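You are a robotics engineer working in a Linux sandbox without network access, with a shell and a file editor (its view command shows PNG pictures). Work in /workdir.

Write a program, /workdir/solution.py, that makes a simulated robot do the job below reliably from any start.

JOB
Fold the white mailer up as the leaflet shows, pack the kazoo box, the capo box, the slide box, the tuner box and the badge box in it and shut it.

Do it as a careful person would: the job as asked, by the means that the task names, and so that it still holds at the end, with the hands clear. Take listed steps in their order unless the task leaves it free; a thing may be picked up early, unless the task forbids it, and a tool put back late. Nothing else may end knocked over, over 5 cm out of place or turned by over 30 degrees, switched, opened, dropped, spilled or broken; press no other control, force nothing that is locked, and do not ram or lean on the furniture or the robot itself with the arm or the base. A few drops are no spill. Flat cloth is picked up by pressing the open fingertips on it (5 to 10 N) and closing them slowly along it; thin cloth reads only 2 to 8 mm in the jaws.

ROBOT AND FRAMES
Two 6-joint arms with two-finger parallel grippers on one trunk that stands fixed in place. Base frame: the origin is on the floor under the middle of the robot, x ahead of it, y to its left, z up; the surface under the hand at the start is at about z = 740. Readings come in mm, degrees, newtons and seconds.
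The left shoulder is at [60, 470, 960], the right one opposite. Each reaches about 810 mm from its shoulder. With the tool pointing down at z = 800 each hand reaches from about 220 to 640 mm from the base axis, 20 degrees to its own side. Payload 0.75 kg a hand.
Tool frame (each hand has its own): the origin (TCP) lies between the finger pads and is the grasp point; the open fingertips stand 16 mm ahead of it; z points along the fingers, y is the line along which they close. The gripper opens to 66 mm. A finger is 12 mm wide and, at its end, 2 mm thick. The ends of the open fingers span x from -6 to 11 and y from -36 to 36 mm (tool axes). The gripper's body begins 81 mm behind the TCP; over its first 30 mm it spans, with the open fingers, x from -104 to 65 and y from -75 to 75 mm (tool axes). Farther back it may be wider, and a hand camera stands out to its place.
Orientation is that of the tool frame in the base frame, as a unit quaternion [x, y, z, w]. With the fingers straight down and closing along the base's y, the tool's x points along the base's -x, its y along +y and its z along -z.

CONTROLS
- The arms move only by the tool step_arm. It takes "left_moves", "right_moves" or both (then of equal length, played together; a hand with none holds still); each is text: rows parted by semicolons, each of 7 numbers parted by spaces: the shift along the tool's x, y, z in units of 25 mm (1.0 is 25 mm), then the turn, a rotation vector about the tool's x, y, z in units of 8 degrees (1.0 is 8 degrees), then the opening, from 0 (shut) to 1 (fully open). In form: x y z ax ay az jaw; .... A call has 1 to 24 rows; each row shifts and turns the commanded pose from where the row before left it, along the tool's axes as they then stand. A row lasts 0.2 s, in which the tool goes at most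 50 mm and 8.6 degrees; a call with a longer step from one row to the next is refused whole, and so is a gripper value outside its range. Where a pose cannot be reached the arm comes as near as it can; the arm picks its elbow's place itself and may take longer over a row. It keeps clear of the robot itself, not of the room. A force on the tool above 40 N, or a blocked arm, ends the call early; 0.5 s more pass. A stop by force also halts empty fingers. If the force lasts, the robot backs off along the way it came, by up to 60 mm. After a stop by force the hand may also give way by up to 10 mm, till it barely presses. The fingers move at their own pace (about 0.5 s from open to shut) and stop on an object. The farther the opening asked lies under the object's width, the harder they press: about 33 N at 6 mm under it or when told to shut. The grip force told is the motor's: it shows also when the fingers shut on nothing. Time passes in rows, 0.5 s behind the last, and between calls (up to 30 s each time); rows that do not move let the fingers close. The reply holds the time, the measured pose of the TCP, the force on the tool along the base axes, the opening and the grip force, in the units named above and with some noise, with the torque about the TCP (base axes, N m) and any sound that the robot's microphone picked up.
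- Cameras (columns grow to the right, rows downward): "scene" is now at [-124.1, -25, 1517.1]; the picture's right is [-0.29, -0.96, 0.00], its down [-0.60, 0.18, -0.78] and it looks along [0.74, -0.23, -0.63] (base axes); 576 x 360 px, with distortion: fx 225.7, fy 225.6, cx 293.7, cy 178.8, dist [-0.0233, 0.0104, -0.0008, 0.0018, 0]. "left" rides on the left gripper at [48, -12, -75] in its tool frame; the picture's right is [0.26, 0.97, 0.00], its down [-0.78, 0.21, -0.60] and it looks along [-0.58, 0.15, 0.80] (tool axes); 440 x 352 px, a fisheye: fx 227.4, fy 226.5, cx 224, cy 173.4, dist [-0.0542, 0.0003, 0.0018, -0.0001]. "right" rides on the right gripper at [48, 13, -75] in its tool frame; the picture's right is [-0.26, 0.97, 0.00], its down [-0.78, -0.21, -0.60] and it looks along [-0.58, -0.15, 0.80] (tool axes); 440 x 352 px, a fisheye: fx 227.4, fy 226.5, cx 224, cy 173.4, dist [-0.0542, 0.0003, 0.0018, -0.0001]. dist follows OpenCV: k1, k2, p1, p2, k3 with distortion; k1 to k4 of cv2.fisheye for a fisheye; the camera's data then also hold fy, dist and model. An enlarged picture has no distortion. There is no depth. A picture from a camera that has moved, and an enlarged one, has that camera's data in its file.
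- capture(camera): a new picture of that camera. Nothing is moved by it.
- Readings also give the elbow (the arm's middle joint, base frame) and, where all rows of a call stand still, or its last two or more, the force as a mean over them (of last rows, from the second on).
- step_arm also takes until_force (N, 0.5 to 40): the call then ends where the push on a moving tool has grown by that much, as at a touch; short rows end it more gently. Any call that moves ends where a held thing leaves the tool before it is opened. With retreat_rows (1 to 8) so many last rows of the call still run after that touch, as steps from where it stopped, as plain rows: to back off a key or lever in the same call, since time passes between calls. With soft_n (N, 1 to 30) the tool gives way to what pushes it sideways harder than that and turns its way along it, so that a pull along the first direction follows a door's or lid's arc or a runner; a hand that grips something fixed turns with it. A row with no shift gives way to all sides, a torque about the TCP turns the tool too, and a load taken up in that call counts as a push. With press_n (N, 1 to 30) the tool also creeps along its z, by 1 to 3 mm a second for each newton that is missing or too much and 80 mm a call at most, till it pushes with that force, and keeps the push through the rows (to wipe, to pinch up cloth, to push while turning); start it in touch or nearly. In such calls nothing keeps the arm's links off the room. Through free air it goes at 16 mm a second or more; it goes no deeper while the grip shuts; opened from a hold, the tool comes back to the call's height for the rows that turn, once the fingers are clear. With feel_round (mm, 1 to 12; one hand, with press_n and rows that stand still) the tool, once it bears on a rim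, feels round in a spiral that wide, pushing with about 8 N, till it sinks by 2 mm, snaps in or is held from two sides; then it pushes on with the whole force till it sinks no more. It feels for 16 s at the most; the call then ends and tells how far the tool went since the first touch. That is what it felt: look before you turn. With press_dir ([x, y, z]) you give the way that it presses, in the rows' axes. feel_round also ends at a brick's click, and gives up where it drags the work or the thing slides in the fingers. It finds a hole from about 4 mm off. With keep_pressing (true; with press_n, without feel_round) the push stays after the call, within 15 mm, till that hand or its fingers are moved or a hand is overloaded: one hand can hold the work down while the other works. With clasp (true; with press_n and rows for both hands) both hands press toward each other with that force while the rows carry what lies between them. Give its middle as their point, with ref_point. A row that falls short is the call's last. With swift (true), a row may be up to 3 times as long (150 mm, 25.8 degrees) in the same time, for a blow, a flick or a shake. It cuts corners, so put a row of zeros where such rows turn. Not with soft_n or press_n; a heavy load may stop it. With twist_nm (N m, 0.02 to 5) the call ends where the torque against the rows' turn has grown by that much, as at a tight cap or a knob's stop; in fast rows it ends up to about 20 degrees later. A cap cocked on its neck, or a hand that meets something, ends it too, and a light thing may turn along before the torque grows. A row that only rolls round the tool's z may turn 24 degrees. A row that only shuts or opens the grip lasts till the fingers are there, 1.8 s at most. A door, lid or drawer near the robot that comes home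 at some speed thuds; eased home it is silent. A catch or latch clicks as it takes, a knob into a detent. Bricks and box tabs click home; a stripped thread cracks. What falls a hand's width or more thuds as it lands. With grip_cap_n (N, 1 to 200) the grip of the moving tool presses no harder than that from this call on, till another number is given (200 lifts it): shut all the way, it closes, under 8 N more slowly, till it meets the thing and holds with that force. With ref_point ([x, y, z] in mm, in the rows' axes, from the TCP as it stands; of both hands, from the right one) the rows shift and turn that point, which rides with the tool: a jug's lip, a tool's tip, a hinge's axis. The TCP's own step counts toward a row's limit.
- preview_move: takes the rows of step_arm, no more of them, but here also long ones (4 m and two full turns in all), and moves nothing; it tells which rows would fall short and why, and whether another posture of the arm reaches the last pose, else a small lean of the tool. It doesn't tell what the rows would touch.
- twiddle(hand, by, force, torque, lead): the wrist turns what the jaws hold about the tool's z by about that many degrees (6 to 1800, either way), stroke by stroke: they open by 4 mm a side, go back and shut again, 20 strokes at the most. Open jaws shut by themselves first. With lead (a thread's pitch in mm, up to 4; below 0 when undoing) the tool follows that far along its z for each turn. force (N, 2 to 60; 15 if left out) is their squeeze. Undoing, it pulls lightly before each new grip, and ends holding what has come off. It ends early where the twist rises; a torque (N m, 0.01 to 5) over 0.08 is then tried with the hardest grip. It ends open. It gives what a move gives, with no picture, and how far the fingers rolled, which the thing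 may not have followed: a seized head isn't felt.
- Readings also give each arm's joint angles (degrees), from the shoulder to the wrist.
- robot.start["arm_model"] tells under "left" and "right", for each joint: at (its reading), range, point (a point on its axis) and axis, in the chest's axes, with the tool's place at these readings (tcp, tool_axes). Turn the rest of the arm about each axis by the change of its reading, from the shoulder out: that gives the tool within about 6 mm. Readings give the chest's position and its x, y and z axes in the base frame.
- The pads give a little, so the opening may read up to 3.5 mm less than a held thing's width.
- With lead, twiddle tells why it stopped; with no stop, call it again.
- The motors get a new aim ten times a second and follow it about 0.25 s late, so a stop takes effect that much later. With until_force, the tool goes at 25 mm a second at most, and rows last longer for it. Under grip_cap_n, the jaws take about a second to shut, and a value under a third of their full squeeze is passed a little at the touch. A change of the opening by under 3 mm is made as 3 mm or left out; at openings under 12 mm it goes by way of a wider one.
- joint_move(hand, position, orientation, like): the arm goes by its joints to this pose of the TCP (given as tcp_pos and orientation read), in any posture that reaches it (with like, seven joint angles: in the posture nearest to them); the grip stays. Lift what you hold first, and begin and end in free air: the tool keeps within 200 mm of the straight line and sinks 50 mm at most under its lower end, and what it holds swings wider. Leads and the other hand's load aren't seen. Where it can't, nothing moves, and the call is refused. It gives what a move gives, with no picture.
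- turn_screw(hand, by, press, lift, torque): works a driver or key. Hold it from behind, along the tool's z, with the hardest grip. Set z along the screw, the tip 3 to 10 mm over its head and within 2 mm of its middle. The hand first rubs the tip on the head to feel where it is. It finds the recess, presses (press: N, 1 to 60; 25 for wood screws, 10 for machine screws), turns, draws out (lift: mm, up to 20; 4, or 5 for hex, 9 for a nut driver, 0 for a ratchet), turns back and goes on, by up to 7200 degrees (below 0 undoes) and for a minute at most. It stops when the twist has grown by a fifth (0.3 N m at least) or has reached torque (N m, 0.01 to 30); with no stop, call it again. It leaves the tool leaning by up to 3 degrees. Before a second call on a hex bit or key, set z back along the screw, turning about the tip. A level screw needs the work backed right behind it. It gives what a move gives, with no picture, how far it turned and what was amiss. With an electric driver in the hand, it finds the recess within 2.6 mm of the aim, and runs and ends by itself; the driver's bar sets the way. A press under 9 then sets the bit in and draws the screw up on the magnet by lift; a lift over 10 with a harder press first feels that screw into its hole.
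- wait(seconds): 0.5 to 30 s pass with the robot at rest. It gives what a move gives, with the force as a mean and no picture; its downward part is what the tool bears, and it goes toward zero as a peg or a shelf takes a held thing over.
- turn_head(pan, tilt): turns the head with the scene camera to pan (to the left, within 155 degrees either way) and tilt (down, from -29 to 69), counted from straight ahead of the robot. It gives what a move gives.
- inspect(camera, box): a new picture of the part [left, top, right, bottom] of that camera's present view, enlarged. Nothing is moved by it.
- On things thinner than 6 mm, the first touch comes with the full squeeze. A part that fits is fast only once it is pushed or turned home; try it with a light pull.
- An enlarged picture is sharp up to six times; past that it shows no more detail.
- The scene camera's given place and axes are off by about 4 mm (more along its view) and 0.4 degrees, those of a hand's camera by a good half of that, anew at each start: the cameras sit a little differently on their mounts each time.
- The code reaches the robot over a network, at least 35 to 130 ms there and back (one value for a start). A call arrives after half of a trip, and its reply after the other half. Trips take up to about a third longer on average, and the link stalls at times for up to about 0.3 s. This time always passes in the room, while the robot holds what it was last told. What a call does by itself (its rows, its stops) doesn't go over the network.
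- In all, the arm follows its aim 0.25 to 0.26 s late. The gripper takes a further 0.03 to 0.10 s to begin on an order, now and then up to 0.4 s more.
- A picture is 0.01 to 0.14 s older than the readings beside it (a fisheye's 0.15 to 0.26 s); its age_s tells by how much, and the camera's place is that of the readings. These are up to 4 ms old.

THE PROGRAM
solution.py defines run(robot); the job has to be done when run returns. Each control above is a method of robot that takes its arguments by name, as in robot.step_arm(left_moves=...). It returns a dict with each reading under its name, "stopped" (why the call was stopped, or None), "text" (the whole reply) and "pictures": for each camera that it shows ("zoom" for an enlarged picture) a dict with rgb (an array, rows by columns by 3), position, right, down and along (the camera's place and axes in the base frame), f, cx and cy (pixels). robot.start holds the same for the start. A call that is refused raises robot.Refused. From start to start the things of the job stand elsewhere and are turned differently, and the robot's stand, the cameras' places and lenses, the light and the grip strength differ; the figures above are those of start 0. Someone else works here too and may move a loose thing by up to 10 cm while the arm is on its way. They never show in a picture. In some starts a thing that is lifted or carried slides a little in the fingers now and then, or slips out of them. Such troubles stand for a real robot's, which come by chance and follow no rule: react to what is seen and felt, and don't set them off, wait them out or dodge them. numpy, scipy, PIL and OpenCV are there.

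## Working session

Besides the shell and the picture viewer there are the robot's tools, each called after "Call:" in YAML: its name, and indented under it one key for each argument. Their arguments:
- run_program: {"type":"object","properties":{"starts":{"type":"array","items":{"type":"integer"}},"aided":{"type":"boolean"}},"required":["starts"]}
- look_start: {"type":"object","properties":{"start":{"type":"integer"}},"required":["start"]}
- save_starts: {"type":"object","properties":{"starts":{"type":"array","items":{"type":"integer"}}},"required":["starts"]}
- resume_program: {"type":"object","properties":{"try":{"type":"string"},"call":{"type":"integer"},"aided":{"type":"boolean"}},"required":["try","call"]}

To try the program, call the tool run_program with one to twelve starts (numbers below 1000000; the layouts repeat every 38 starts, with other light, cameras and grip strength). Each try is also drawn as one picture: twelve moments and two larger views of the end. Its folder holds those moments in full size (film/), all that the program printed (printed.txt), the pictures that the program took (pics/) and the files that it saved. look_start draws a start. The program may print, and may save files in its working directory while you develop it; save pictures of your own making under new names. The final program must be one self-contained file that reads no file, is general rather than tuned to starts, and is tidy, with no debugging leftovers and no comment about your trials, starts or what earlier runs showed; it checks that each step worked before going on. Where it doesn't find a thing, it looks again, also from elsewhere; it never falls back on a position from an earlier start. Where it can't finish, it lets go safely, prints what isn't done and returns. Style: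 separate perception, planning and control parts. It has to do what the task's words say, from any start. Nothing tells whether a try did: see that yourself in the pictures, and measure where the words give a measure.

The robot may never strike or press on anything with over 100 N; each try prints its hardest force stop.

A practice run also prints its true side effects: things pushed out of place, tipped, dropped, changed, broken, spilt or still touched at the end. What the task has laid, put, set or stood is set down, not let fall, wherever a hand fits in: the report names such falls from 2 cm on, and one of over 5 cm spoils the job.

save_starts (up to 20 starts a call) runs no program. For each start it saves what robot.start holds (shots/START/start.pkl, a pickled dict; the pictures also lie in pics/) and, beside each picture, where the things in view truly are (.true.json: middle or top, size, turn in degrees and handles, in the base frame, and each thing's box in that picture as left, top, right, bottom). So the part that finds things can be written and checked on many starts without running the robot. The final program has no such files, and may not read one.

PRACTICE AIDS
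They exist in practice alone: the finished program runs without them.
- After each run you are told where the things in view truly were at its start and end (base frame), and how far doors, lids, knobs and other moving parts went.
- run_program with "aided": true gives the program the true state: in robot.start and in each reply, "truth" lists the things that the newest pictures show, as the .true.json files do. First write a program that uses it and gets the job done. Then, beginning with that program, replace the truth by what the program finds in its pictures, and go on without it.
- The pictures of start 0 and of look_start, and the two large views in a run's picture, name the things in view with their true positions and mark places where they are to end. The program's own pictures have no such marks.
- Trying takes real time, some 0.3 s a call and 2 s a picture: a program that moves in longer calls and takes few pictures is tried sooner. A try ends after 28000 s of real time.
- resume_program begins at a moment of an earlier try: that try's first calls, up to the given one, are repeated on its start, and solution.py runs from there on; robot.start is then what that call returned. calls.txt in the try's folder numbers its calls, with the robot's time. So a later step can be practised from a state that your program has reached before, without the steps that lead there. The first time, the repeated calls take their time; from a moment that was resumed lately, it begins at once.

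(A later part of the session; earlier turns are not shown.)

View /workdir/view/end144.png

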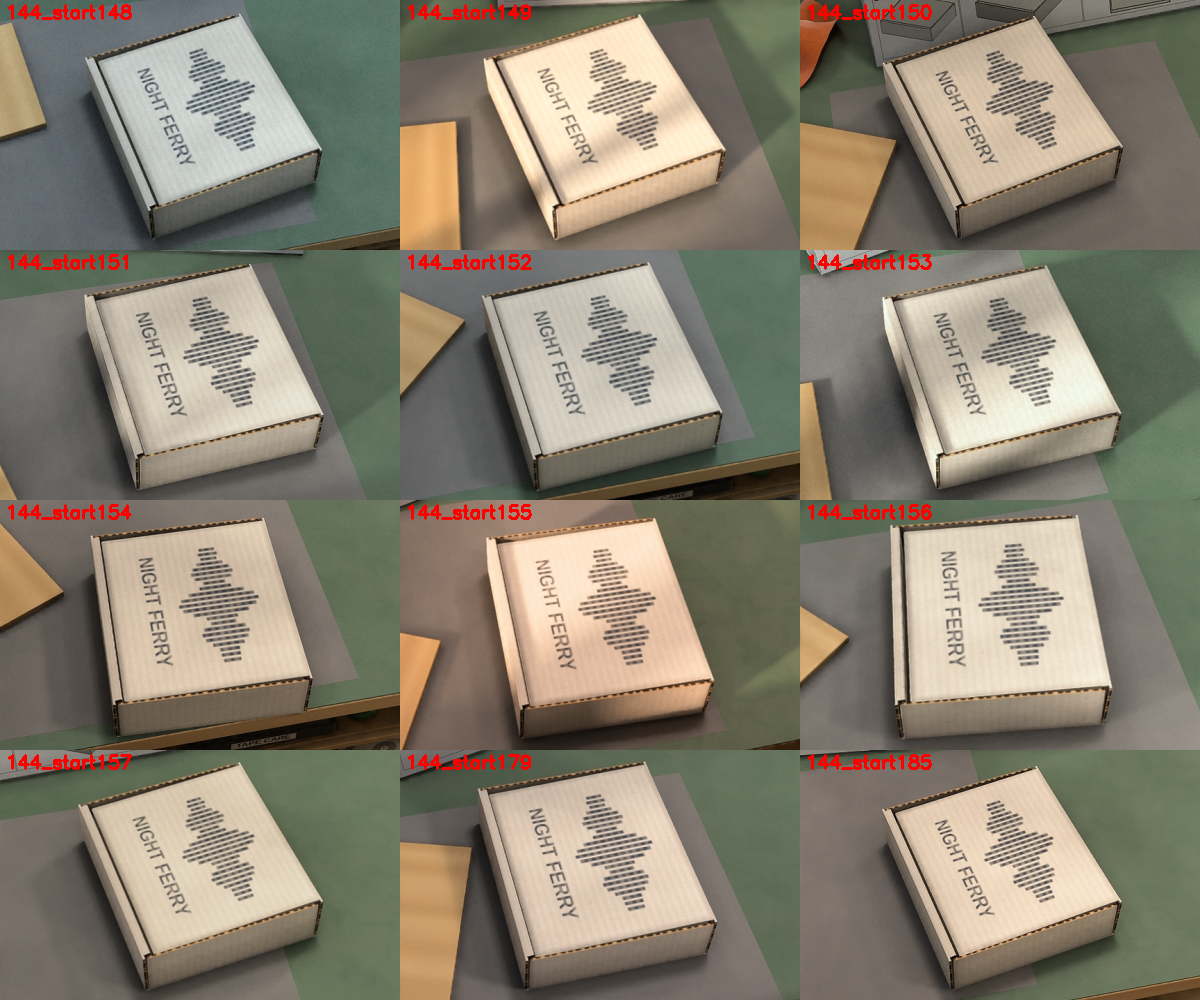

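View /workdir/view/tray144.png

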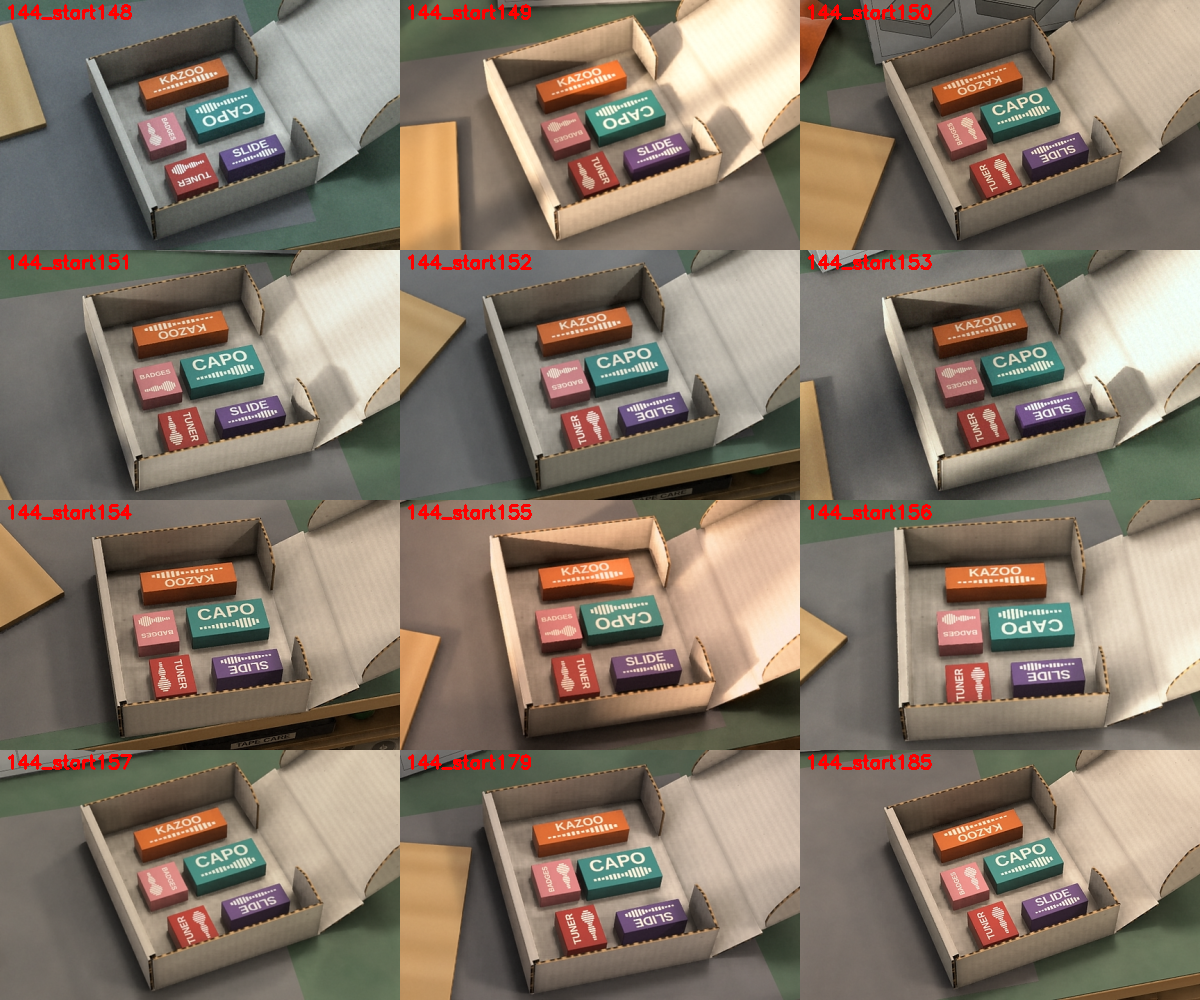

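Call:
run_program:
  starts: [159,160,161,162,163,164,165,166,167,168,169,196]

```text
start 159: the program ran to its end; ended at 1976 s after 1115 calls; force stops 1, the hardest at 42 N; side effects: none; picture: runs/145_start159/film.png
truly, at the start (base frame, mm): white mailer middle [377.0, -321.0, 741.0], turned 150.0 degrees; kazoo box middle [286.0, 54.0, 760.0], turned 101.0 degrees; white mailer inside top [376.0, -322.0, 743.0], turned 150.0 degrees; capo box middle [358.0, 64.0, 759.0], turned 94.0 degrees; slide box middle [430.0, 74.0, 761.0], turned 103.0 degrees; tuner box middle [513.0, 42.0, 760.0], turned 95.0 degrees; badge box middle [500.0, 129.0, 758.0], turned 102.0 degrees; order board middle [403.0, 70.0, 744.0], turned 98.0 degrees; white mailer right front ear middle [320.0, -153.0, 741.0], turned to -0.0 degrees (shut 90.0, open 0.0); white mailer front wall middle [436.0, -218.0, 741.0], turned to -0.0 degrees (shut 90.0, open 0.0); white mailer wall top middle [451.0, -192.0, 741.0], turned to -0.0 degrees (shut 90.0, open 0.0); white mailer inner wall middle [465.0, -167.0, 741.0], turned to -0.0 degrees (shut 90.0, open 0.0); white mailer right side middle [262.0, -254.0, 741.0], turned to 0.0 degrees (shut 90.0, open 0.0); white mailer left front ear middle [551.0, -285.0, 741.0], turned to -0.0 degrees (shut 90.0, open 0.0); white mailer left side middle [493.0, -387.0, 741.0], turned to 0.0 degrees (shut 90.0, open 0.0); white mailer right back ear middle [203.0, -356.0, 741.0], turned to 0.0 degrees (shut 90.0, open 0.0)
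truly, at the end (base frame, mm): badge box middle [451.0, -159.0, 752.0], turned -86.0 degrees; white mailer back wall middle [456.0, -291.0, 768.0], turned to 87.7 degrees (shut 90.0, open 0.0); white mailer right lid wing middle [349.0, -210.0, 772.0], turned to 92.7 degrees (shut 90.0, open 0.0); white mailer right side middle [343.0, -206.0, 768.0], turned to 89.6 degrees (shut 90.0, open 0.0)
truly, parts that move: white mailer right front ear turns from 90 (shut) to 0 (open) degrees: -0 at the start, -24.6 to 129.6 on the way, 89.6 at the end; white mailer front wall turns from 90 (shut) to 0 (open) degrees: -0 at the start, -0 to 90.7 on the way, 89.5 at the end; white mailer wall top turns from 90 (shut) to 0 (open) degrees: -0 at the start, -0 to 97.4 on the way, 81 at the end; white mailer inner wall turns from 90 (shut) to 0 (open) degrees: -0 at the start, -0 to 109.2 on the way, 98.2 at the end; white mailer right side turns from 90 (shut) to 0 (open) degrees: 0 at the start, 0 to 148 on the way, 89.6 at the end; white mailer left front ear turns from 90 (shut) to 0 (open) degrees: -0 at the start, -9.7 to 120.2 on the way, 89.6 at the end; white mailer left side turns from 90 (shut) to 0 (open) degrees: 0 at the start, 0 to 140.7 on the way, 89.6 at the end; white mailer right back ear turns from 90 (shut) to 0 (open) degrees: 0 at the start, -24.8 to 119.9 on the way, 89.5 at the end
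Setback: the far wall stands at 82 degrees only.
Setback: the far wing stands at 70 degrees only.
Setback: the capo box has been moved.
The mailer is folded, packed and shut.

start 160: the program ran to its end; ended at 1876 s after 1054 calls; force stops 0; side effects: none; picture: runs/145_start160/film.png
truly, at the start (base frame, mm): white mailer middle [407.0, -175.0, 741.0], turned 165.0 degrees; kazoo box middle [258.0, 251.0, 760.0], turned 105.0 degrees; white mailer inside top [407.0, -177.0, 743.0], turned 165.0 degrees; capo box middle [330.0, 266.0, 759.0], turned 98.0 degrees; slide box middle [401.0, 280.0, 761.0], turned 107.0 degrees; tuner box middle [485.0, 253.0, 760.0], turned 99.0 degrees; badge box middle [468.0, 339.0, 758.0], turned 106.0 degrees; white mailer right front ear middle [309.0, -28.0, 741.0], turned to -0.0 degrees (shut 90.0, open 0.0); white mailer right side middle [279.0, -141.0, 741.0], turned to 0.0 degrees (shut 90.0, open 0.0); order board middle [374.0, 275.0, 744.0], turned 102.0 degrees; white mailer front wall middle [438.0, -61.0, 741.0], turned to -0.0 degrees (shut 90.0, open 0.0); white mailer wall top middle [445.0, -32.0, 741.0], turned to -0.0 degrees (shut 90.0, open 0.0); white mailer inner wall middle [453.0, -4.0, 741.0], turned to -0.0 degrees (shut 90.0, open 0.0); white mailer right back ear middle [249.0, -255.0, 741.0], turned to 0.0 degrees (shut 90.0, open 0.0); orange cloth middle [657.0, 294.0, 757.0], its own corners [[632.0, 391.0, 741.0], [666.0, 318.0, 741.0], [744.0, 206.0, 741.0], [571.0, 285.0, 741.0]], 29% lying open; white mailer back wall middle [377.0, -289.0, 741.0], turned to -0.0 degrees (shut 90.0, open 0.0)
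truly, at the end (base frame, mm): badge box middle [452.0, -155.0, 752.0], turned -79.0 degrees; white mailer right back ear middle [394.0, -290.0, 768.0], turned to 89.6 degrees (shut 90.0, open 0.0); order board middle [374.0, 275.0, 744.0], turned 102.0 degrees; white mailer back wall middle [471.0, -280.0, 768.0], turned to 89.6 degrees (shut 90.0, open 0.0); white mailer right lid wing middle [356.0, -210.0, 771.0], turned to 93.6 degrees (shut 90.0, open 0.0); white mailer right side middle [349.0, -209.0, 768.0], turned to 89.4 degrees (shut 90.0, open 0.0)
truly, parts that move: white mailer right front ear turns from 90 (shut) to 0 (open) degrees: -0 at the start, -25.5 to 129.1 on the way, 89.6 at the end; white mailer right side turns from 90 (shut) to 0 (open) degrees: 0 at the start, 0 to 147.9 on the way, 89.4 at the end; white mailer front wall turns from 90 (shut) to 0 (open) degrees: -0 at the start, -0 to 90.6 on the way, 89.5 at the end; white mailer wall top turns from 90 (shut) to 0 (open) degrees: -0 at the start, -0 to 97.4 on the way, 80.8 at the end; white mailer inner wall turns from 90 (shut) to 0 (open) degrees: -0 at the start, -0 to 109.2 on the way, 98.3 at the end; white mailer right back ear turns from 90 (shut) to 0 (open) degrees: 0 at the start, -25.6 to 126.8 on the way, 89.6 at the end; white mailer back wall turns from 90 (shut) to 0 (open) degrees: -0 at the start, -0.9 to 90.5 on the way, 89.6 at the end; white mailer left front ear turns from 90 (shut) to 0 (open) degrees: -0 at the start, -16.2 to 125.8 on the way, 89.6 at the end
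The mailer is folded, packed and shut.

start 161: the program ran to its end; ended at 1873 s after 1048 calls; force stops 0; side effects: none; picture: runs/145_start161/film.png
truly, at the start (base frame, mm): white mailer middle [436.0, -203.0, 741.0], turned 164.0 degrees; kazoo box middle [454.0, 289.0, 760.0], turned -10.0 degrees; white mailer inside top [435.0, -204.0, 743.0], turned 164.0 degrees; capo box middle [438.0, 218.0, 759.0], turned -17.0 degrees; slide box middle [421.0, 147.0, 761.0], turned -8.0 degrees; tuner box middle [361.0, 81.0, 760.0], turned -16.0 degrees; badge box middle [447.0, 62.0, 758.0], turned -9.0 degrees; white mailer right side middle [308.0, -166.0, 741.0], turned to 0.0 degrees (shut 90.0, open 0.0); white mailer right front ear middle [340.0, -53.0, 741.0], turned to -0.0 degrees (shut 90.0, open 0.0); white mailer front wall middle [468.0, -89.0, 741.0], turned to -0.0 degrees (shut 90.0, open 0.0); white mailer wall top middle [476.0, -60.0, 741.0], turned to -0.0 degrees (shut 90.0, open 0.0); white mailer right back ear middle [276.0, -279.0, 741.0], turned to 0.0 degrees (shut 90.0, open 0.0); white mailer inner wall middle [484.0, -32.0, 741.0], turned to -0.0 degrees (shut 90.0, open 0.0); order board middle [427.0, 174.0, 744.0], turned -13.0 degrees; white mailer back wall middle [404.0, -316.0, 741.0], turned to -0.0 degrees (shut 90.0, open 0.0); white mailer left side middle [564.0, -239.0, 741.0], turned to 0.0 degrees (shut 90.0, open 0.0)
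truly, at the end (base frame, mm): white mailer middle [473.0, -143.0, 741.0], turned -171.0 degrees; badge box middle [473.0, -102.0, 752.0], turned -172.0 degrees
truly, parts that move: white mailer right side turns from 90 (shut) to 0 (open) degrees: 0 at the start, 0 to 146.9 on the way, 89.4 at the end; white mailer right front ear turns from 90 (shut) to 0 (open) degrees: -0 at the start, -22.7 to 131.1 on the way, 89.6 at the end; white mailer front wall turns from 90 (shut) to 0 (open) degrees: -0 at the start, -0 to 90.7 on the way, 89.6 at the end; white mailer wall top turns from 90 (shut) to 0 (open) degrees: -0 at the start, -0.1 to 96.1 on the way, 79.5 at the end; white mailer right back ear turns from 90 (shut) to 0 (open) degrees: 0 at the start, -22.9 to 125.6 on the way, 89.8 at the end; white mailer inner wall turns from 90 (shut) to 0 (open) degrees: -0 at the start, -0 to 110.1 on the way, 99.6 at the end; white mailer back wall turns from 90 (shut) to 0 (open) degrees: -0 at the start, -0.6 to 90.5 on the way, 90.2 at the end; white mailer left side turns from 90 (shut) to 0 (open) degrees: 0 at the start, 0 to 145.1 on the way, 89.4 at the end
The mailer is folded, packed and shut.

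start 162: the program ran to its end; ended at 1784 s after 1019 calls; force stops 1, the hardest at 40 N; side effects: none; picture: runs/145_start162/film.png
truly, at the start (base frame, mm): white mailer middle [410.0, -231.0, 741.0], turned -160.0 degrees; kazoo box middle [421.0, 288.0, 760.0], turned -11.0 degrees; white mailer inside top [410.0, -233.0, 743.0], turned -160.0 degrees; capo box middle [402.0, 217.0, 759.0], turned -18.0 degrees; slide box middle [384.0, 147.0, 761.0], turned -9.0 degrees; tuner box middle [322.0, 83.0, 760.0], turned -17.0 degrees; badge box middle [408.0, 61.0, 758.0], turned -10.0 degrees; white mailer front wall middle [369.0, -120.0, 741.0], turned to -0.0 degrees (shut 90.0, open 0.0); order board middle [391.0, 174.0, 744.0], turned -14.0 degrees; white mailer wall top middle [359.0, -92.0, 741.0], turned to -0.0 degrees (shut 90.0, open 0.0); white mailer inner wall middle [348.0, -65.0, 741.0], turned to -0.0 degrees (shut 90.0, open 0.0); white mailer right front ear middle [244.0, -167.0, 741.0], turned to -0.0 degrees (shut 90.0, open 0.0); white mailer left front ear middle [494.0, -75.0, 741.0], turned to -0.0 degrees (shut 90.0, open 0.0); white mailer right side middle [285.0, -278.0, 741.0], turned to 0.0 degrees (shut 90.0, open 0.0); white mailer left side middle [535.0, -185.0, 741.0], turned to 0.0 degrees (shut 90.0, open 0.0); white mailer back wall middle [451.0, -342.0, 741.0], turned to -0.0 degrees (shut 90.0, open 0.0)
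truly, at the end (base frame, mm): white mailer middle [436.0, -188.0, 741.0], turned -174.0 degrees; kazoo box middle [500.0, -187.0, 754.0], turned -85.0 degrees; white mailer inside top [436.0, -190.0, 743.0], turned -174.0 degrees; slide box middle [378.0, -229.0, 755.0], turned -85.0 degrees; tuner box middle [373.0, -161.0, 754.0], turned -176.0 degrees; badge box middle [436.0, -148.0, 752.0], turned 6.0 degrees; white mailer back wall middle [445.0, -279.0, 768.0], turned to 90.2 degrees (shut 90.0, open 0.0); white mailer right lid wing middle [335.0, -201.0, 770.0], turned to 90.8 degrees (shut 90.0, open 0.0); white mailer right side middle [330.0, -199.0, 768.0], turned to 89.5 degrees (shut 90.0, open 0.0)
truly, parts that move: white mailer front wall turns from 90 (shut) to 0 (open) degrees: -0 at the start, -0 to 90.8 on the way, 89.5 at the end; white mailer wall top turns from 90 (shut) to 0 (open) degrees: -0 at the start, -0.1 to 97.2 on the way, 80.3 at the end; white mailer inner wall turns from 90 (shut) to 0 (open) degrees: -0 at the start, -0 to 110.1 on the way, 98.8 at the end; white mailer right front ear turns from 90 (shut) to 0 (open) degrees: -0 at the start, -42.7 to 143.5 on the way, 89.6 at the end; white mailer left front ear turns from 90 (shut) to 0 (open) degrees: -0 at the start, -27 to 134.8 on the way, 89.6 at the end; white mailer right side turns from 90 (shut) to 0 (open) degrees: 0 at the start, 0 to 152.7 on the way, 89.5 at the end; white mailer left side turns from 90 (shut) to 0 (open) degrees: 0 at the start, 0 to 147.3 on the way, 89.5 at the end; white mailer back wall turns from 90 (shut) to 0 (open) degrees: -0 at the start, -1.2 to 90.5 on the way, 90.2 at the end
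Setback: the slide box is not held.
The mailer is folded, packed and shut.

start 163: the program ran to its end; ended at 1868 s after 1056 calls; force stops 1, the hardest at 44 N; side effects: none; picture: runs/145_start163/film.png
truly, at the start (base frame, mm): white mailer middle [455.0, -205.0, 741.0], turned 173.0 degrees; kazoo box middle [346.0, 184.0, 760.0], turned 80.0 degrees; white mailer inside top [455.0, -206.0, 743.0], turned 173.0 degrees; capo box middle [417.0, 167.0, 759.0], turned 72.0 degrees; slide box middle [488.0, 149.0, 761.0], turned 82.0 degrees; tuner box middle [553.0, 89.0, 760.0], turned 74.0 degrees; badge box middle [573.0, 174.0, 758.0], turned 81.0 degrees; white mailer right side middle [323.0, -188.0, 741.0], turned to 0.0 degrees (shut 90.0, open 0.0); white mailer right front ear middle [338.0, -71.0, 741.0], turned to -0.0 degrees (shut 90.0, open 0.0); white mailer front wall middle [470.0, -87.0, 741.0], turned to -0.0 degrees (shut 90.0, open 0.0); white mailer wall top middle [474.0, -58.0, 741.0], turned to -0.0 degrees (shut 90.0, open 0.0); white mailer right back ear middle [309.0, -304.0, 741.0], turned to 0.0 degrees (shut 90.0, open 0.0); white mailer inner wall middle [478.0, -28.0, 741.0], turned to -0.0 degrees (shut 90.0, open 0.0); order board middle [461.0, 156.0, 744.0], turned 77.0 degrees; white mailer back wall middle [441.0, -322.0, 741.0], turned to -0.0 degrees (shut 90.0, open 0.0); white mailer left side middle [588.0, -221.0, 741.0], turned to 0.0 degrees (shut 90.0, open 0.0)
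truly, at the end (base frame, mm): white mailer middle [451.0, -183.0, 741.0], turned -176.0 degrees; kazoo box middle [515.0, -184.0, 754.0], turned 94.0 degrees; white mailer inside top [451.0, -185.0, 743.0], turned -176.0 degrees; capo box middle [457.0, -215.0, 753.0], turned -86.0 degrees; slide box middle [392.0, -228.0, 755.0], turned 96.0 degrees; badge box middle [451.0, -147.0, 752.0], turned 5.0 degrees; white mailer right back ear middle [379.0, -276.0, 768.0], turned to 89.8 degrees (shut 90.0, open 0.0); white mailer back wall middle [457.0, -274.0, 768.0], turned to 90.2 degrees (shut 90.0, open 0.0)
truly, parts that move: white mailer right side turns from 90 (shut) to 0 (open) degrees: 0 at the start, 0 to 145.9 on the way, 89.4 at the end; white mailer right front ear turns from 90 (shut) to 0 (open) degrees: -0 at the start, -23.2 to 125.4 on the way, 89.6 at the end; white mailer front wall turns from 90 (shut) to 0 (open) degrees: -0 at the start, -0 to 90.7 on the way, 89.5 at the end; white mailer wall top turns from 90 (shut) to 0 (open) degrees: -0 at the start, -0.1 to 97.5 on the way, 81.1 at the end; white mailer right back ear turns from 90 (shut) to 0 (open) degrees: 0 at the start, -23.3 to 164.6 on the way, 89.8 at the end; white mailer inner wall turns from 90 (shut) to 0 (open) degrees: -0 at the start, -0.1 to 109.8 on the way, 98 at the end; white mailer back wall turns from 90 (shut) to 0 (open) degrees: -0 at the start, -0.6 to 90.5 on the way, 90.2 at the end; white mailer left side turns from 90 (shut) to 0 (open) degrees: 0 at the start, 0 to 143.8 on the way, 89.4 at the end
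Setback: the far wing stands at 1 degrees only.
The mailer is folded, packed and shut.

start 164: the program ran to its end; ended at 1710 s after 952 calls; force stops 1, the hardest at 46 N; side effects: none; picture: runs/145_start164/film.png
truly, at the start (base frame, mm): white mailer middle [437.0, -326.0, 741.0], turned -160.0 degrees; kazoo box middle [353.0, 160.0, 760.0], turned 41.0 degrees; white mailer inside top [437.0, -327.0, 743.0], turned -160.0 degrees; capo box middle [397.0, 103.0, 759.0], turned 34.0 degrees; slide box middle [442.0, 45.0, 761.0], turned 43.0 degrees; tuner box middle [454.0, -43.0, 760.0], turned 35.0 degrees; badge box middle [524.0, 11.0, 758.0], turned 42.0 degrees; white mailer front wall middle [397.0, -214.0, 741.0], turned to -0.0 degrees (shut 90.0, open 0.0); white mailer wall top middle [387.0, -186.0, 741.0], turned to -0.0 degrees (shut 90.0, open 0.0); white mailer right front ear middle [272.0, -259.0, 741.0], turned to -0.0 degrees (shut 90.0, open 0.0); white mailer inner wall middle [378.0, -158.0, 741.0], turned to -0.0 degrees (shut 90.0, open 0.0); white mailer right side middle [311.0, -370.0, 741.0], turned to 0.0 degrees (shut 90.0, open 0.0); order board middle [425.0, 67.0, 744.0], turned 38.0 degrees; white mailer left front ear middle [523.0, -171.0, 741.0], turned to -0.0 degrees (shut 90.0, open 0.0); white mailer left side middle [562.0, -281.0, 741.0], turned to 0.0 degrees (shut 90.0, open 0.0); white mailer back wall middle [476.0, -437.0, 741.0], turned to -0.0 degrees (shut 90.0, open 0.0)
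truly, at the end (base frame, mm): white mailer middle [401.0, -211.0, 741.0], turned 174.0 degrees; white mailer inside top [401.0, -213.0, 743.0], turned 174.0 degrees; capo box middle [402.0, -248.0, 753.0], turned 84.0 degrees; slide box middle [336.0, -243.0, 755.0], turned 84.0 degrees; tuner box middle [343.0, -170.0, 754.0], turned 174.0 degrees; badge box middle [409.0, -175.0, 752.0], turned 85.0 degrees; white mailer back wall middle [392.0, -302.0, 768.0], turned to 90.2 degrees (shut 90.0, open 0.0); white mailer lid middle [400.0, -216.0, 792.0], turned to 91.7 degrees (shut 90.0, open 0.0); white mailer right lid wing middle [299.0, -203.0, 771.0], turned to 89.8 degrees (shut 90.0, open 0.0); white mailer right side middle [295.0, -200.0, 768.0], turned to 89.5 degrees (shut 90.0, open 0.0)
truly, parts that move: white mailer front wall turns from 90 (shut) to 0 (open) degrees: -0 at the start, -0 to 90.7 on the way, 89.5 at the end; white mailer wall top turns from 90 (shut) to 0 (open) degrees: -0 at the start, -0.1 to 97.4 on the way, 80.4 at the end; white mailer right front ear turns from 90 (shut) to 0 (open) degrees: -0 at the start, -27.2 to 129.9 on the way, 89.6 at the end; white mailer inner wall turns from 90 (shut) to 0 (open) degrees: -0 at the start, -0.1 to 108.8 on the way, 98.7 at the end; white mailer right side turns from 90 (shut) to 0 (open) degrees: 0 at the start, -0.2 to 147.4 on the way, 89.5 at the end; white mailer left front ear turns from 90 (shut) to 0 (open) degrees: -0 at the start, -15.6 to 118 on the way, 89.6 at the end; white mailer left side turns from 90 (shut) to 0 (open) degrees: 0 at the start, 0 to 143.7 on the way, 89.5 at the end; white mailer back wall turns from 90 (shut) to 0 (open) degrees: -0 at the start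, -0.7 to 90.5 on the way, 90.2 at the end
The mailer is folded, packed and shut.

start 165: the program ran to its end; ended at 2090 s after 1149 calls; force stops 2, the hardest at 45 N; side effects: none; picture: runs/145_start165/film.png
truly, at the start (base frame, mm): white mailer middle [401.0, -261.0, 741.0], turned -154.0 degrees; kazoo box middle [549.0, 64.0, 760.0], turned -87.0 degrees; white mailer inside top [402.0, -262.0, 743.0], turned -154.0 degrees; capo box middle [476.0, 64.0, 759.0], turned -94.0 degrees; slide box middle [403.0, 64.0, 761.0], turned -85.0 degrees; tuner box middle [326.0, 109.0, 760.0], turned -93.0 degrees; badge box middle [325.0, 21.0, 758.0], turned -86.0 degrees; white mailer front wall middle [349.0, -154.0, 741.0], turned to -0.0 degrees (shut 90.0, open 0.0); white mailer wall top middle [335.0, -128.0, 741.0], turned to -0.0 degrees (shut 90.0, open 0.0); white mailer inner wall middle [322.0, -101.0, 741.0], turned to -0.0 degrees (shut 90.0, open 0.0); white mailer left front ear middle [468.0, -96.0, 741.0], turned to -0.0 degrees (shut 90.0, open 0.0); white mailer right front ear middle [230.0, -214.0, 741.0], turned to -0.0 degrees (shut 90.0, open 0.0); white mailer left side middle [520.0, -202.0, 741.0], turned to 0.0 degrees (shut 90.0, open 0.0); white mailer right side middle [281.0, -319.0, 741.0], turned to 0.0 degrees (shut 90.0, open 0.0); order board middle [431.0, 64.0, 744.0], turned -90.0 degrees; white mailer back wall middle [453.0, -367.0, 741.0], turned to -0.0 degrees (shut 90.0, open 0.0)
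truly, at the end (base frame, mm): kazoo box middle [481.0, -182.0, 754.0], turned -94.0 degrees; white mailer inside top [417.0, -173.0, 743.0], turned 177.0 degrees; tuner box middle [360.0, -134.0, 754.0], turned -3.0 degrees; white mailer back wall middle [413.0, -263.0, 768.0], turned to 90.2 degrees (shut 90.0, open 0.0)
truly, parts that move: white mailer front wall turns from 90 (shut) to 0 (open) degrees: -0 at the start, -0 to 90.6 on the way, 89.6 at the end; white mailer wall top turns from 90 (shut) to 0 (open) degrees: -0 at the start, -0.1 to 96.9 on the way, 80.1 at the end; white mailer inner wall turns from 90 (shut) to 0 (open) degrees: -0 at the start, -0.1 to 109.6 on the way, 99 at the end; white mailer left front ear turns from 90 (shut) to 0 (open) degrees: -0 at the start, -27.8 to 130.6 on the way, 89.6 at the end; white mailer right front ear turns from 90 (shut) to 0 (open) degrees: -0 at the start, -26.6 to 136 on the way, 89.6 at the end; white mailer left side turns from 90 (shut) to 0 (open) degrees: 0 at the start, 0 to 147.9 on the way, 89.5 at the end; white mailer right side turns from 90 (shut) to 0 (open) degrees: 0 at the start, 0 to 148.7 on the way, 89.5 at the end; white mailer back wall turns from 90 (shut) to 0 (open) degrees: -0 at the start, -0.5 to 90.5 on the way, 90.2 at the end
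Setback: the near wing stands at 0 degrees only.
Setback: the near wing stands at 1 degrees only.
Setback: out of reach.
Setback: out of reach.
The mailer is folded, packed and shut.

start 166: the program ran to its end; ended at 2007 s after 1103 calls; force stops 3, the hardest at 46 N; side effects: none; picture: runs/145_start166/film.png
truly, at the start (base frame, mm): white mailer middle [384.0, -205.0, 741.0], turned 161.0 degrees; kazoo box middle [289.0, 188.0, 760.0], turned 89.0 degrees; white mailer inside top [384.0, -206.0, 743.0], turned 161.0 degrees; capo box middle [361.0, 183.0, 759.0], turned 82.0 degrees; slide box middle [434.0, 178.0, 761.0], turned 91.0 degrees; tuner box middle [508.0, 129.0, 760.0], turned 83.0 degrees; badge box middle [514.0, 217.0, 758.0], turned 90.0 degrees; order board middle [406.0, 180.0, 744.0], turned 86.0 degrees; white mailer right front ear middle [297.0, -50.0, 741.0], turned to -0.0 degrees (shut 90.0, open 0.0); white mailer right side middle [258.0, -161.0, 741.0], turned to 0.0 degrees (shut 90.0, open 0.0); white mailer front wall middle [423.0, -93.0, 741.0], turned to -0.0 degrees (shut 90.0, open 0.0); white mailer wall top middle [432.0, -64.0, 741.0], turned to -0.0 degrees (shut 90.0, open 0.0); white mailer inner wall middle [442.0, -37.0, 741.0], turned to -0.0 degrees (shut 90.0, open 0.0); white mailer right back ear middle [220.0, -272.0, 741.0], turned to 0.0 degrees (shut 90.0, open 0.0); white mailer back wall middle [346.0, -316.0, 741.0], turned to -0.0 degrees (shut 90.0, open 0.0); white mailer left front ear middle [548.0, -137.0, 741.0], turned to -0.0 degrees (shut 90.0, open 0.0)
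truly, at the end (base frame, mm): white mailer inside top [438.0, -177.0, 743.0], turned -176.0 degrees; badge box middle [437.0, -137.0, 752.0], turned -85.0 degrees; white mailer back wall middle [444.0, -267.0, 768.0], turned to 87.8 degrees (shut 90.0, open 0.0)
truly, parts that move: white mailer right front ear turns from 90 (shut) to 0 (open) degrees: -0 at the start, -25.3 to 131.3 on the way, 89.6 at the end; white mailer right side turns from 90 (shut) to 0 (open) degrees: 0 at the start, 0 to 148.4 on the way, 89.6 at the end; white mailer front wall turns from 90 (shut) to 0 (open) degrees: -0 at the start, -0 to 90.6 on the way, 89.5 at the end; white mailer wall top turns from 90 (shut) to 0 (open) degrees: -0 at the start, -0 to 98.1 on the way, 80.8 at the end; white mailer inner wall turns from 90 (shut) to 0 (open) degrees: -0 at the start, -0 to 101.9 on the way, 98.3 at the end; white mailer right back ear turns from 90 (shut) to 0 (open) degrees: 0 at the start, -25.4 to 168.5 on the way, 89.5 at the end; white mailer back wall turns from 90 (shut) to 0 (open) degrees: -0 at the start, -1 to 90.5 on the way, 87.8 at the end; white mailer left front ear turns from 90 (shut) to 0 (open) degrees: -0 at the start, -15.8 to 118.7 on the way, 89.6 at the end
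The mailer is folded, packed and shut.

start 167: the program ran to its end; ended at 1819 s after 1043 calls; force stops 1, the hardest at 40 N; side effects: none; picture: runs/145_start167/film.png
truly, at the start (base frame, mm): white mailer middle [386.0, -307.0, 741.0], turned 169.0 degrees; kazoo box middle [559.0, 119.0, 760.0], turned -81.0 degrees; white mailer inside top [385.0, -308.0, 743.0], turned 169.0 degrees; capo box middle [487.0, 112.0, 759.0], turned -88.0 degrees; slide box middle [414.0, 105.0, 761.0], turned -79.0 degrees; tuner box middle [333.0, 141.0, 760.0], turned -87.0 degrees; badge box middle [342.0, 54.0, 758.0], turned -80.0 degrees; white mailer front wall middle [408.0, -191.0, 741.0], turned to -0.0 degrees (shut 90.0, open 0.0); white mailer wall top middle [414.0, -161.0, 741.0], turned to -0.0 degrees (shut 90.0, open 0.0); white mailer right front ear middle [277.0, -166.0, 741.0], turned to -0.0 degrees (shut 90.0, open 0.0); white mailer inner wall middle [419.0, -133.0, 741.0], turned to -0.0 degrees (shut 90.0, open 0.0); white mailer right side middle [255.0, -282.0, 741.0], turned to -0.0 degrees (shut 90.0, open 0.0); white mailer left front ear middle [538.0, -217.0, 741.0], turned to -0.0 degrees (shut 90.0, open 0.0); white mailer left side middle [516.0, -332.0, 741.0], turned to 0.0 degrees (shut 90.0, open 0.0); white mailer back wall middle [363.0, -423.0, 741.0], turned to -0.0 degrees (shut 90.0, open 0.0); white mailer right back ear middle [233.0, -397.0, 741.0], turned to 0.0 degrees (shut 90.0, open 0.0)
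truly, at the end (base frame, mm): capo box middle [466.0, -209.0, 753.0], turned -85.0 degrees; slide box middle [398.0, -224.0, 755.0], turned 94.0 degrees; tuner box middle [400.0, -152.0, 754.0], turned 6.0 degrees; badge box middle [461.0, -141.0, 752.0], turned 95.0 degrees; white mailer right back ear middle [389.0, -276.0, 768.0], turned to 89.8 degrees (shut 90.0, open 0.0); white mailer back wall middle [466.0, -273.0, 768.0], turned to 90.2 degrees (shut 90.0, open 0.0)
truly, parts that move: white mailer front wall turns from 90 (shut) to 0 (open) degrees: -0 at the start, -0 to 90.7 on the way, 89.5 at the end; white mailer wall top turns from 90 (shut) to 0 (open) degrees: -0 at the start, -0 to 97.4 on the way, 80.6 at the end; white mailer right front ear turns from 90 (shut) to 0 (open) degrees: -0 at the start, -27.5 to 135.4 on the way, 89.6 at the end; white mailer inner wall turns from 90 (shut) to 0 (open) degrees: -0 at the start, -0 to 108.6 on the way, 98.5 at the end; white mailer right side turns from 90 (shut) to 0 (open) degrees: -0 at the start, -0 to 149 on the way, 89.3 at the end; white mailer left front ear turns from 90 (shut) to 0 (open) degrees: -0 at the start, -25.4 to 130.9 on the way, 89.6 at the end; white mailer left side turns from 90 (shut) to 0 (open) degrees: 0 at the start, 0 to 147 on the way, 89.3 at the end; white mailer back wall turns from 90 (shut) to 0 (open) degrees: -0 at the start, -0.7 to 90.5 on the way, 90.2 at the end
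Setback: the near wing stands at -0 degrees only.
The mailer is folded, packed and shut.

start 168: the program ran to its end; ended at 2071 s after 1246 calls; force stops 1, the hardest at 44 N; side effects: none; picture: runs/145_start168/film.png
truly, at the start (base frame, mm): white mailer middle [435.0, -309.0, 741.0], turned 170.0 degrees; kazoo box middle [506.0, 289.0, 760.0], turned -5.0 degrees; white mailer inside top [435.0, -310.0, 743.0], turned 170.0 degrees; capo box middle [497.0, 217.0, 759.0], turned -12.0 degrees; slide box middle [487.0, 144.0, 761.0], turned -3.0 degrees; tuner box middle [434.0, 74.0, 760.0], turned -11.0 degrees; badge box middle [521.0, 62.0, 758.0], turned -4.0 degrees; order board middle [491.0, 172.0, 744.0], turned -8.0 degrees; white mailer right front ear middle [324.0, -170.0, 741.0], turned to -0.0 degrees (shut 90.0, open 0.0); white mailer inner wall middle [465.0, -134.0, 741.0], turned to -0.0 degrees (shut 90.0, open 0.0); white mailer wall top middle [460.0, -162.0, 741.0], turned to -0.0 degrees (shut 90.0, open 0.0); white mailer front wall middle [455.0, -192.0, 741.0], turned to -0.0 degrees (shut 90.0, open 0.0); white mailer right side middle [304.0, -286.0, 741.0], turned to -0.0 degrees (shut 90.0, open 0.0); white mailer left front ear middle [586.0, -215.0, 741.0], turned to -0.0 degrees (shut 90.0, open 0.0); white mailer right back ear middle [284.0, -402.0, 741.0], turned to 0.0 degrees (shut 90.0, open 0.0); white mailer left side middle [567.0, -331.0, 741.0], turned to 0.0 degrees (shut 90.0, open 0.0)
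truly, at the end (base frame, mm): white mailer middle [481.0, -144.0, 741.0], turned -178.0 degrees; kazoo box middle [546.0, -143.0, 754.0], turned -87.0 degrees; capo box middle [487.0, -171.0, 753.0], turned 92.0 degrees; slide box middle [422.0, -192.0, 755.0], turned 93.0 degrees; badge box middle [482.0, -104.0, 752.0], turned -178.0 degrees; white mailer right back ear middle [407.0, -235.0, 768.0], turned to 89.5 degrees (shut 90.0, open 0.0)
truly, parts that move: white mailer right front ear turns from 90 (shut) to 0 (open) degrees: -0 at the start, -26.3 to 131.3 on the way, 89.6 at the end; white mailer inner wall turns from 90 (shut) to 0 (open) degrees: -0 at the start, -0 to 109.2 on the way, 98.9 at the end; white mailer wall top turns from 90 (shut) to 0 (open) degrees: -0 at the start, -0 to 97.5 on the way, 80.2 at the end; white mailer front wall turns from 90 (shut) to 0 (open) degrees: -0 at the start, -0 to 91.5 on the way, 89.6 at the end; white mailer right side turns from 90 (shut) to 0 (open) degrees: -0 at the start, -0 to 148.3 on the way, 89.6 at the end; white mailer left front ear turns from 90 (shut) to 0 (open) degrees: -0 at the start, -19.3 to 130.7 on the way, 89.6 at the end; white mailer right back ear turns from 90 (shut) to 0 (open) degrees: 0 at the start, -26.5 to 131 on the way, 89.5 at the end; white mailer left side turns from 90 (shut) to 0 (open) degrees: 0 at the start, 0 to 145.5 on the way, 89.6 at the end
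Setback: the flap stands at -1 degrees only.
Setback: the flap stands at -1 degrees only.
Setback: the flap stands at -1 degrees only.
Setback: the flap stands at -1 degrees only.
Setback: the flap stands at -1 degrees only.
Setback: the flap stands at -1 degrees only.
Setback: the capo box is not held.
The mailer is folded, packed and shut.

start 169: the program ran to its end; ended at 1797 s after 1055 calls; force stops 2, the hardest at 40 N; side effects: none; picture: runs/145_start169/film.png
truly, at the start (base frame, mm): white mailer middle [433.0, -227.0, 741.0], turned 177.0 degrees; kazoo box middle [451.0, 56.0, 760.0], turned -161.0 degrees; white mailer inside top [433.0, -229.0, 743.0], turned 177.0 degrees; capo box middle [430.0, 126.0, 759.0], turned -168.0 degrees; slide box middle [409.0, 196.0, 761.0], turned -159.0 degrees; tuner box middle [430.0, 282.0, 760.0], turned -167.0 degrees; badge box middle [345.0, 257.0, 758.0], turned -160.0 degrees; order board middle [417.0, 169.0, 744.0], turned -164.0 degrees; white mailer right front ear middle [306.0, -102.0, 741.0], turned to -0.0 degrees (shut 90.0, open 0.0); white mailer front wall middle [439.0, -109.0, 741.0], turned to -0.0 degrees (shut 90.0, open 0.0); white mailer wall top middle [441.0, -79.0, 741.0], turned to -0.0 degrees (shut 90.0, open 0.0); white mailer right side middle [300.0, -220.0, 741.0], turned to 0.0 degrees (shut 90.0, open 0.0); white mailer inner wall middle [442.0, -50.0, 741.0], turned to -0.0 degrees (shut 90.0, open 0.0); white mailer right back ear middle [294.0, -337.0, 741.0], turned to 0.0 degrees (shut 90.0, open 0.0); white mailer left front ear middle [572.0, -117.0, 741.0], turned to -0.0 degrees (shut 90.0, open 0.0); white mailer back wall middle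 [426.0, -345.0, 741.0], turned to -0.0 degrees (shut 90.0, open 0.0)
truly, at the end (base frame, mm): badge box middle [454.0, -138.0, 752.0], turned 93.0 degrees; white mailer right back ear middle [379.0, -267.0, 768.0], turned to 89.5 degrees (shut 90.0, open 0.0); white mailer back wall middle [456.0, -267.0, 768.0], turned to 87.7 degrees (shut 90.0, open 0.0)
truly, parts that move: white mailer right front ear turns from 90 (shut) to 0 (open) degrees: -0 at the start, -27.6 to 138.7 on the way, 89.6 at the end; white mailer front wall turns from 90 (shut) to 0 (open) degrees: -0 at the start, -0 to 90.7 on the way, 89.5 at the end; white mailer wall top turns from 90 (shut) to 0 (open) degrees: -0 at the start, -0 to 97.2 on the way, 80.6 at the end; white mailer right side turns from 90 (shut) to 0 (open) degrees: 0 at the start, -0.1 to 146.9 on the way, 89.6 at the end; white mailer inner wall turns from 90 (shut) to 0 (open) degrees: -0 at the start, -0 to 109.3 on the way, 98.5 at the end; white mailer right back ear turns from 90 (shut) to 0 (open) degrees: 0 at the start, -27.8 to 134 on the way, 89.5 at the end; white mailer left front ear turns from 90 (shut) to 0 (open) degrees: -0 at the start, -21.7 to 132.7 on the way, 89.6 at the end; white mailer back wall turns from 90 (shut) to 0 (open) degrees: -0 at the start, -0.7 to 90.5 on the way, 87.7 at the end
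Setback: the flap stands at -1 degrees only.
The mailer is folded, packed and shut.

start 196: the program ran to its end; ended at 3302 s after 1996 calls; force stops 1, the hardest at 52 N; side effects: none; picture: runs/145_start196/film.png
truly, at the start (base frame, mm): white mailer middle [302.0, -416.0, 741.0], turned 156.0 degrees; kazoo box middle [217.0, 66.0, 760.0], turned 102.0 degrees; white mailer inside top [301.0, -418.0, 743.0], turned 156.0 degrees; capo box middle [289.0, 77.0, 759.0], turned 95.0 degrees; slide box middle [361.0, 88.0, 761.0], turned 104.0 degrees; tuner box middle [444.0, 56.0, 760.0], turned 96.0 degrees; badge box middle [430.0, 143.0, 758.0], turned 103.0 degrees; mailer leaflet middle [619.0, -315.0, 873.0], turned -74.0 degrees; order board middle [333.0, 84.0, 744.0], turned 99.0 degrees; white mailer left front ear middle [471.0, -363.0, 741.0], turned to -0.0 degrees (shut 90.0, open 0.0); white mailer left side middle [423.0, -471.0, 741.0], turned to 0.0 degrees (shut 90.0, open 0.0); white mailer front wall middle [350.0, -308.0, 741.0], turned to -0.0 degrees (shut 90.0, open 0.0); white mailer wall top middle [362.0, -281.0, 741.0], turned to -0.0 degrees (shut 90.0, open 0.0); white mailer inner wall middle [374.0, -254.0, 741.0], turned to 0.0 degrees (shut 90.0, open 0.0); white mailer left back ear middle [375.0, -578.0, 741.0], turned to 0.0 degrees (shut 90.0, open 0.0); orange cloth middle [607.0, 144.0, 757.0], its own corners [[582.0, 241.0, 741.0], [616.0, 168.0, 741.0], [694.0, 56.0, 741.0], [521.0, 135.0, 741.0]], 29% lying open
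truly, at the end (base frame, mm): white mailer inside top [325.0, -251.0, 743.0], turned 178.0 degrees; badge box middle [331.0, -211.0, 752.0], turned -92.0 degrees; white mailer back wall middle [322.0, -341.0, 768.0], turned to 90.3 degrees (shut 90.0, open 0.0); white mailer lid middle [325.0, -254.0, 792.0], turned to 91.6 degrees (shut 90.0, open 0.0); white mailer right lid wing middle [223.0, -248.0, 771.0], turned to 90.4 degrees (shut 90.0, open 0.0); white mailer right side middle [219.0, -245.0, 768.0], turned to 89.4 degrees (shut 90.0, open 0.0); white mailer left lid wing middle [427.0, -255.0, 771.0], turned to 89.7 degrees (shut 90.0, open 0.0); white mailer left side middle [432.0, -253.0, 768.0], turned to 89.4 degrees (shut 90.0, open 0.0); mailer leaflet middle [623.0, -314.0, 873.0], turned -75.0 degrees
truly, parts that move: white mailer left front ear turns from 90 (shut) to 0 (open) degrees: -0 at the start, -28.5 to 124.2 on the way, 89.6 at the end; white mailer left side turns from 90 (shut) to 0 (open) degrees: 0 at the start, 0 to 149 on the way, 89.4 at the end; white mailer front wall turns from 90 (shut) to 0 (open) degrees: -0 at the start, -0 to 90.7 on the way, 89.5 at the end; white mailer wall top turns from 90 (shut) to 0 (open) degrees: -0 at the start, -0.1 to 97 on the way, 81.4 at the end; white mailer inner wall turns from 90 (shut) to 0 (open) degrees: 0 at the start, -0.1 to 106.6 on the way, 97.8 at the end; white mailer left back ear turns from 90 (shut) to 0 (open) degrees: 0 at the start, -28.6 to 135.4 on the way, 89.8 at the end; white mailer back wall turns from 90 (shut) to 0 (open) degrees: -0 at the start, -0.6 to 90.5 on the way, 90.3 at the end; white mailer right side turns from 90 (shut) to 0 (open) degrees: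 0 at the start, 0 to 145.5 on the way, 89.4 at the end
Setback: the near wing stands at 3 degrees only.
Setback: the near wing stands at 4 degrees only.
Setback: the kazoo box did not slide.
Setback: the kazoo box does not stay where it was seen.
Setback: the kazoo box does not stay where it was seen.
Setback: the kazoo box does not stay where it was seen.
Setback: the kazoo box does not stay where it was seen.
Setback: the kazoo box does not stay where it was seen.
Setback: the kazoo box does not stay where it was seen.
Setback: the kazoo box has been moved.
Setback: the kazoo box did not slide.
Setback: the kazoo box did not slide.
Setback: the kazoo box did not slide.
Setback: the kazoo box did not slide.
Setback: the kazoo box did not slide.
Setback: the kazoo box did not slide.
Setback: the kazoo box did not slide.
Setback: the kazoo box did not slide.
Setback: the kazoo box did not slide.
Setback: the kazoo box did not slide.
Setback: the kazoo box did not slide.
The mailer is folded, packed and shut.
```

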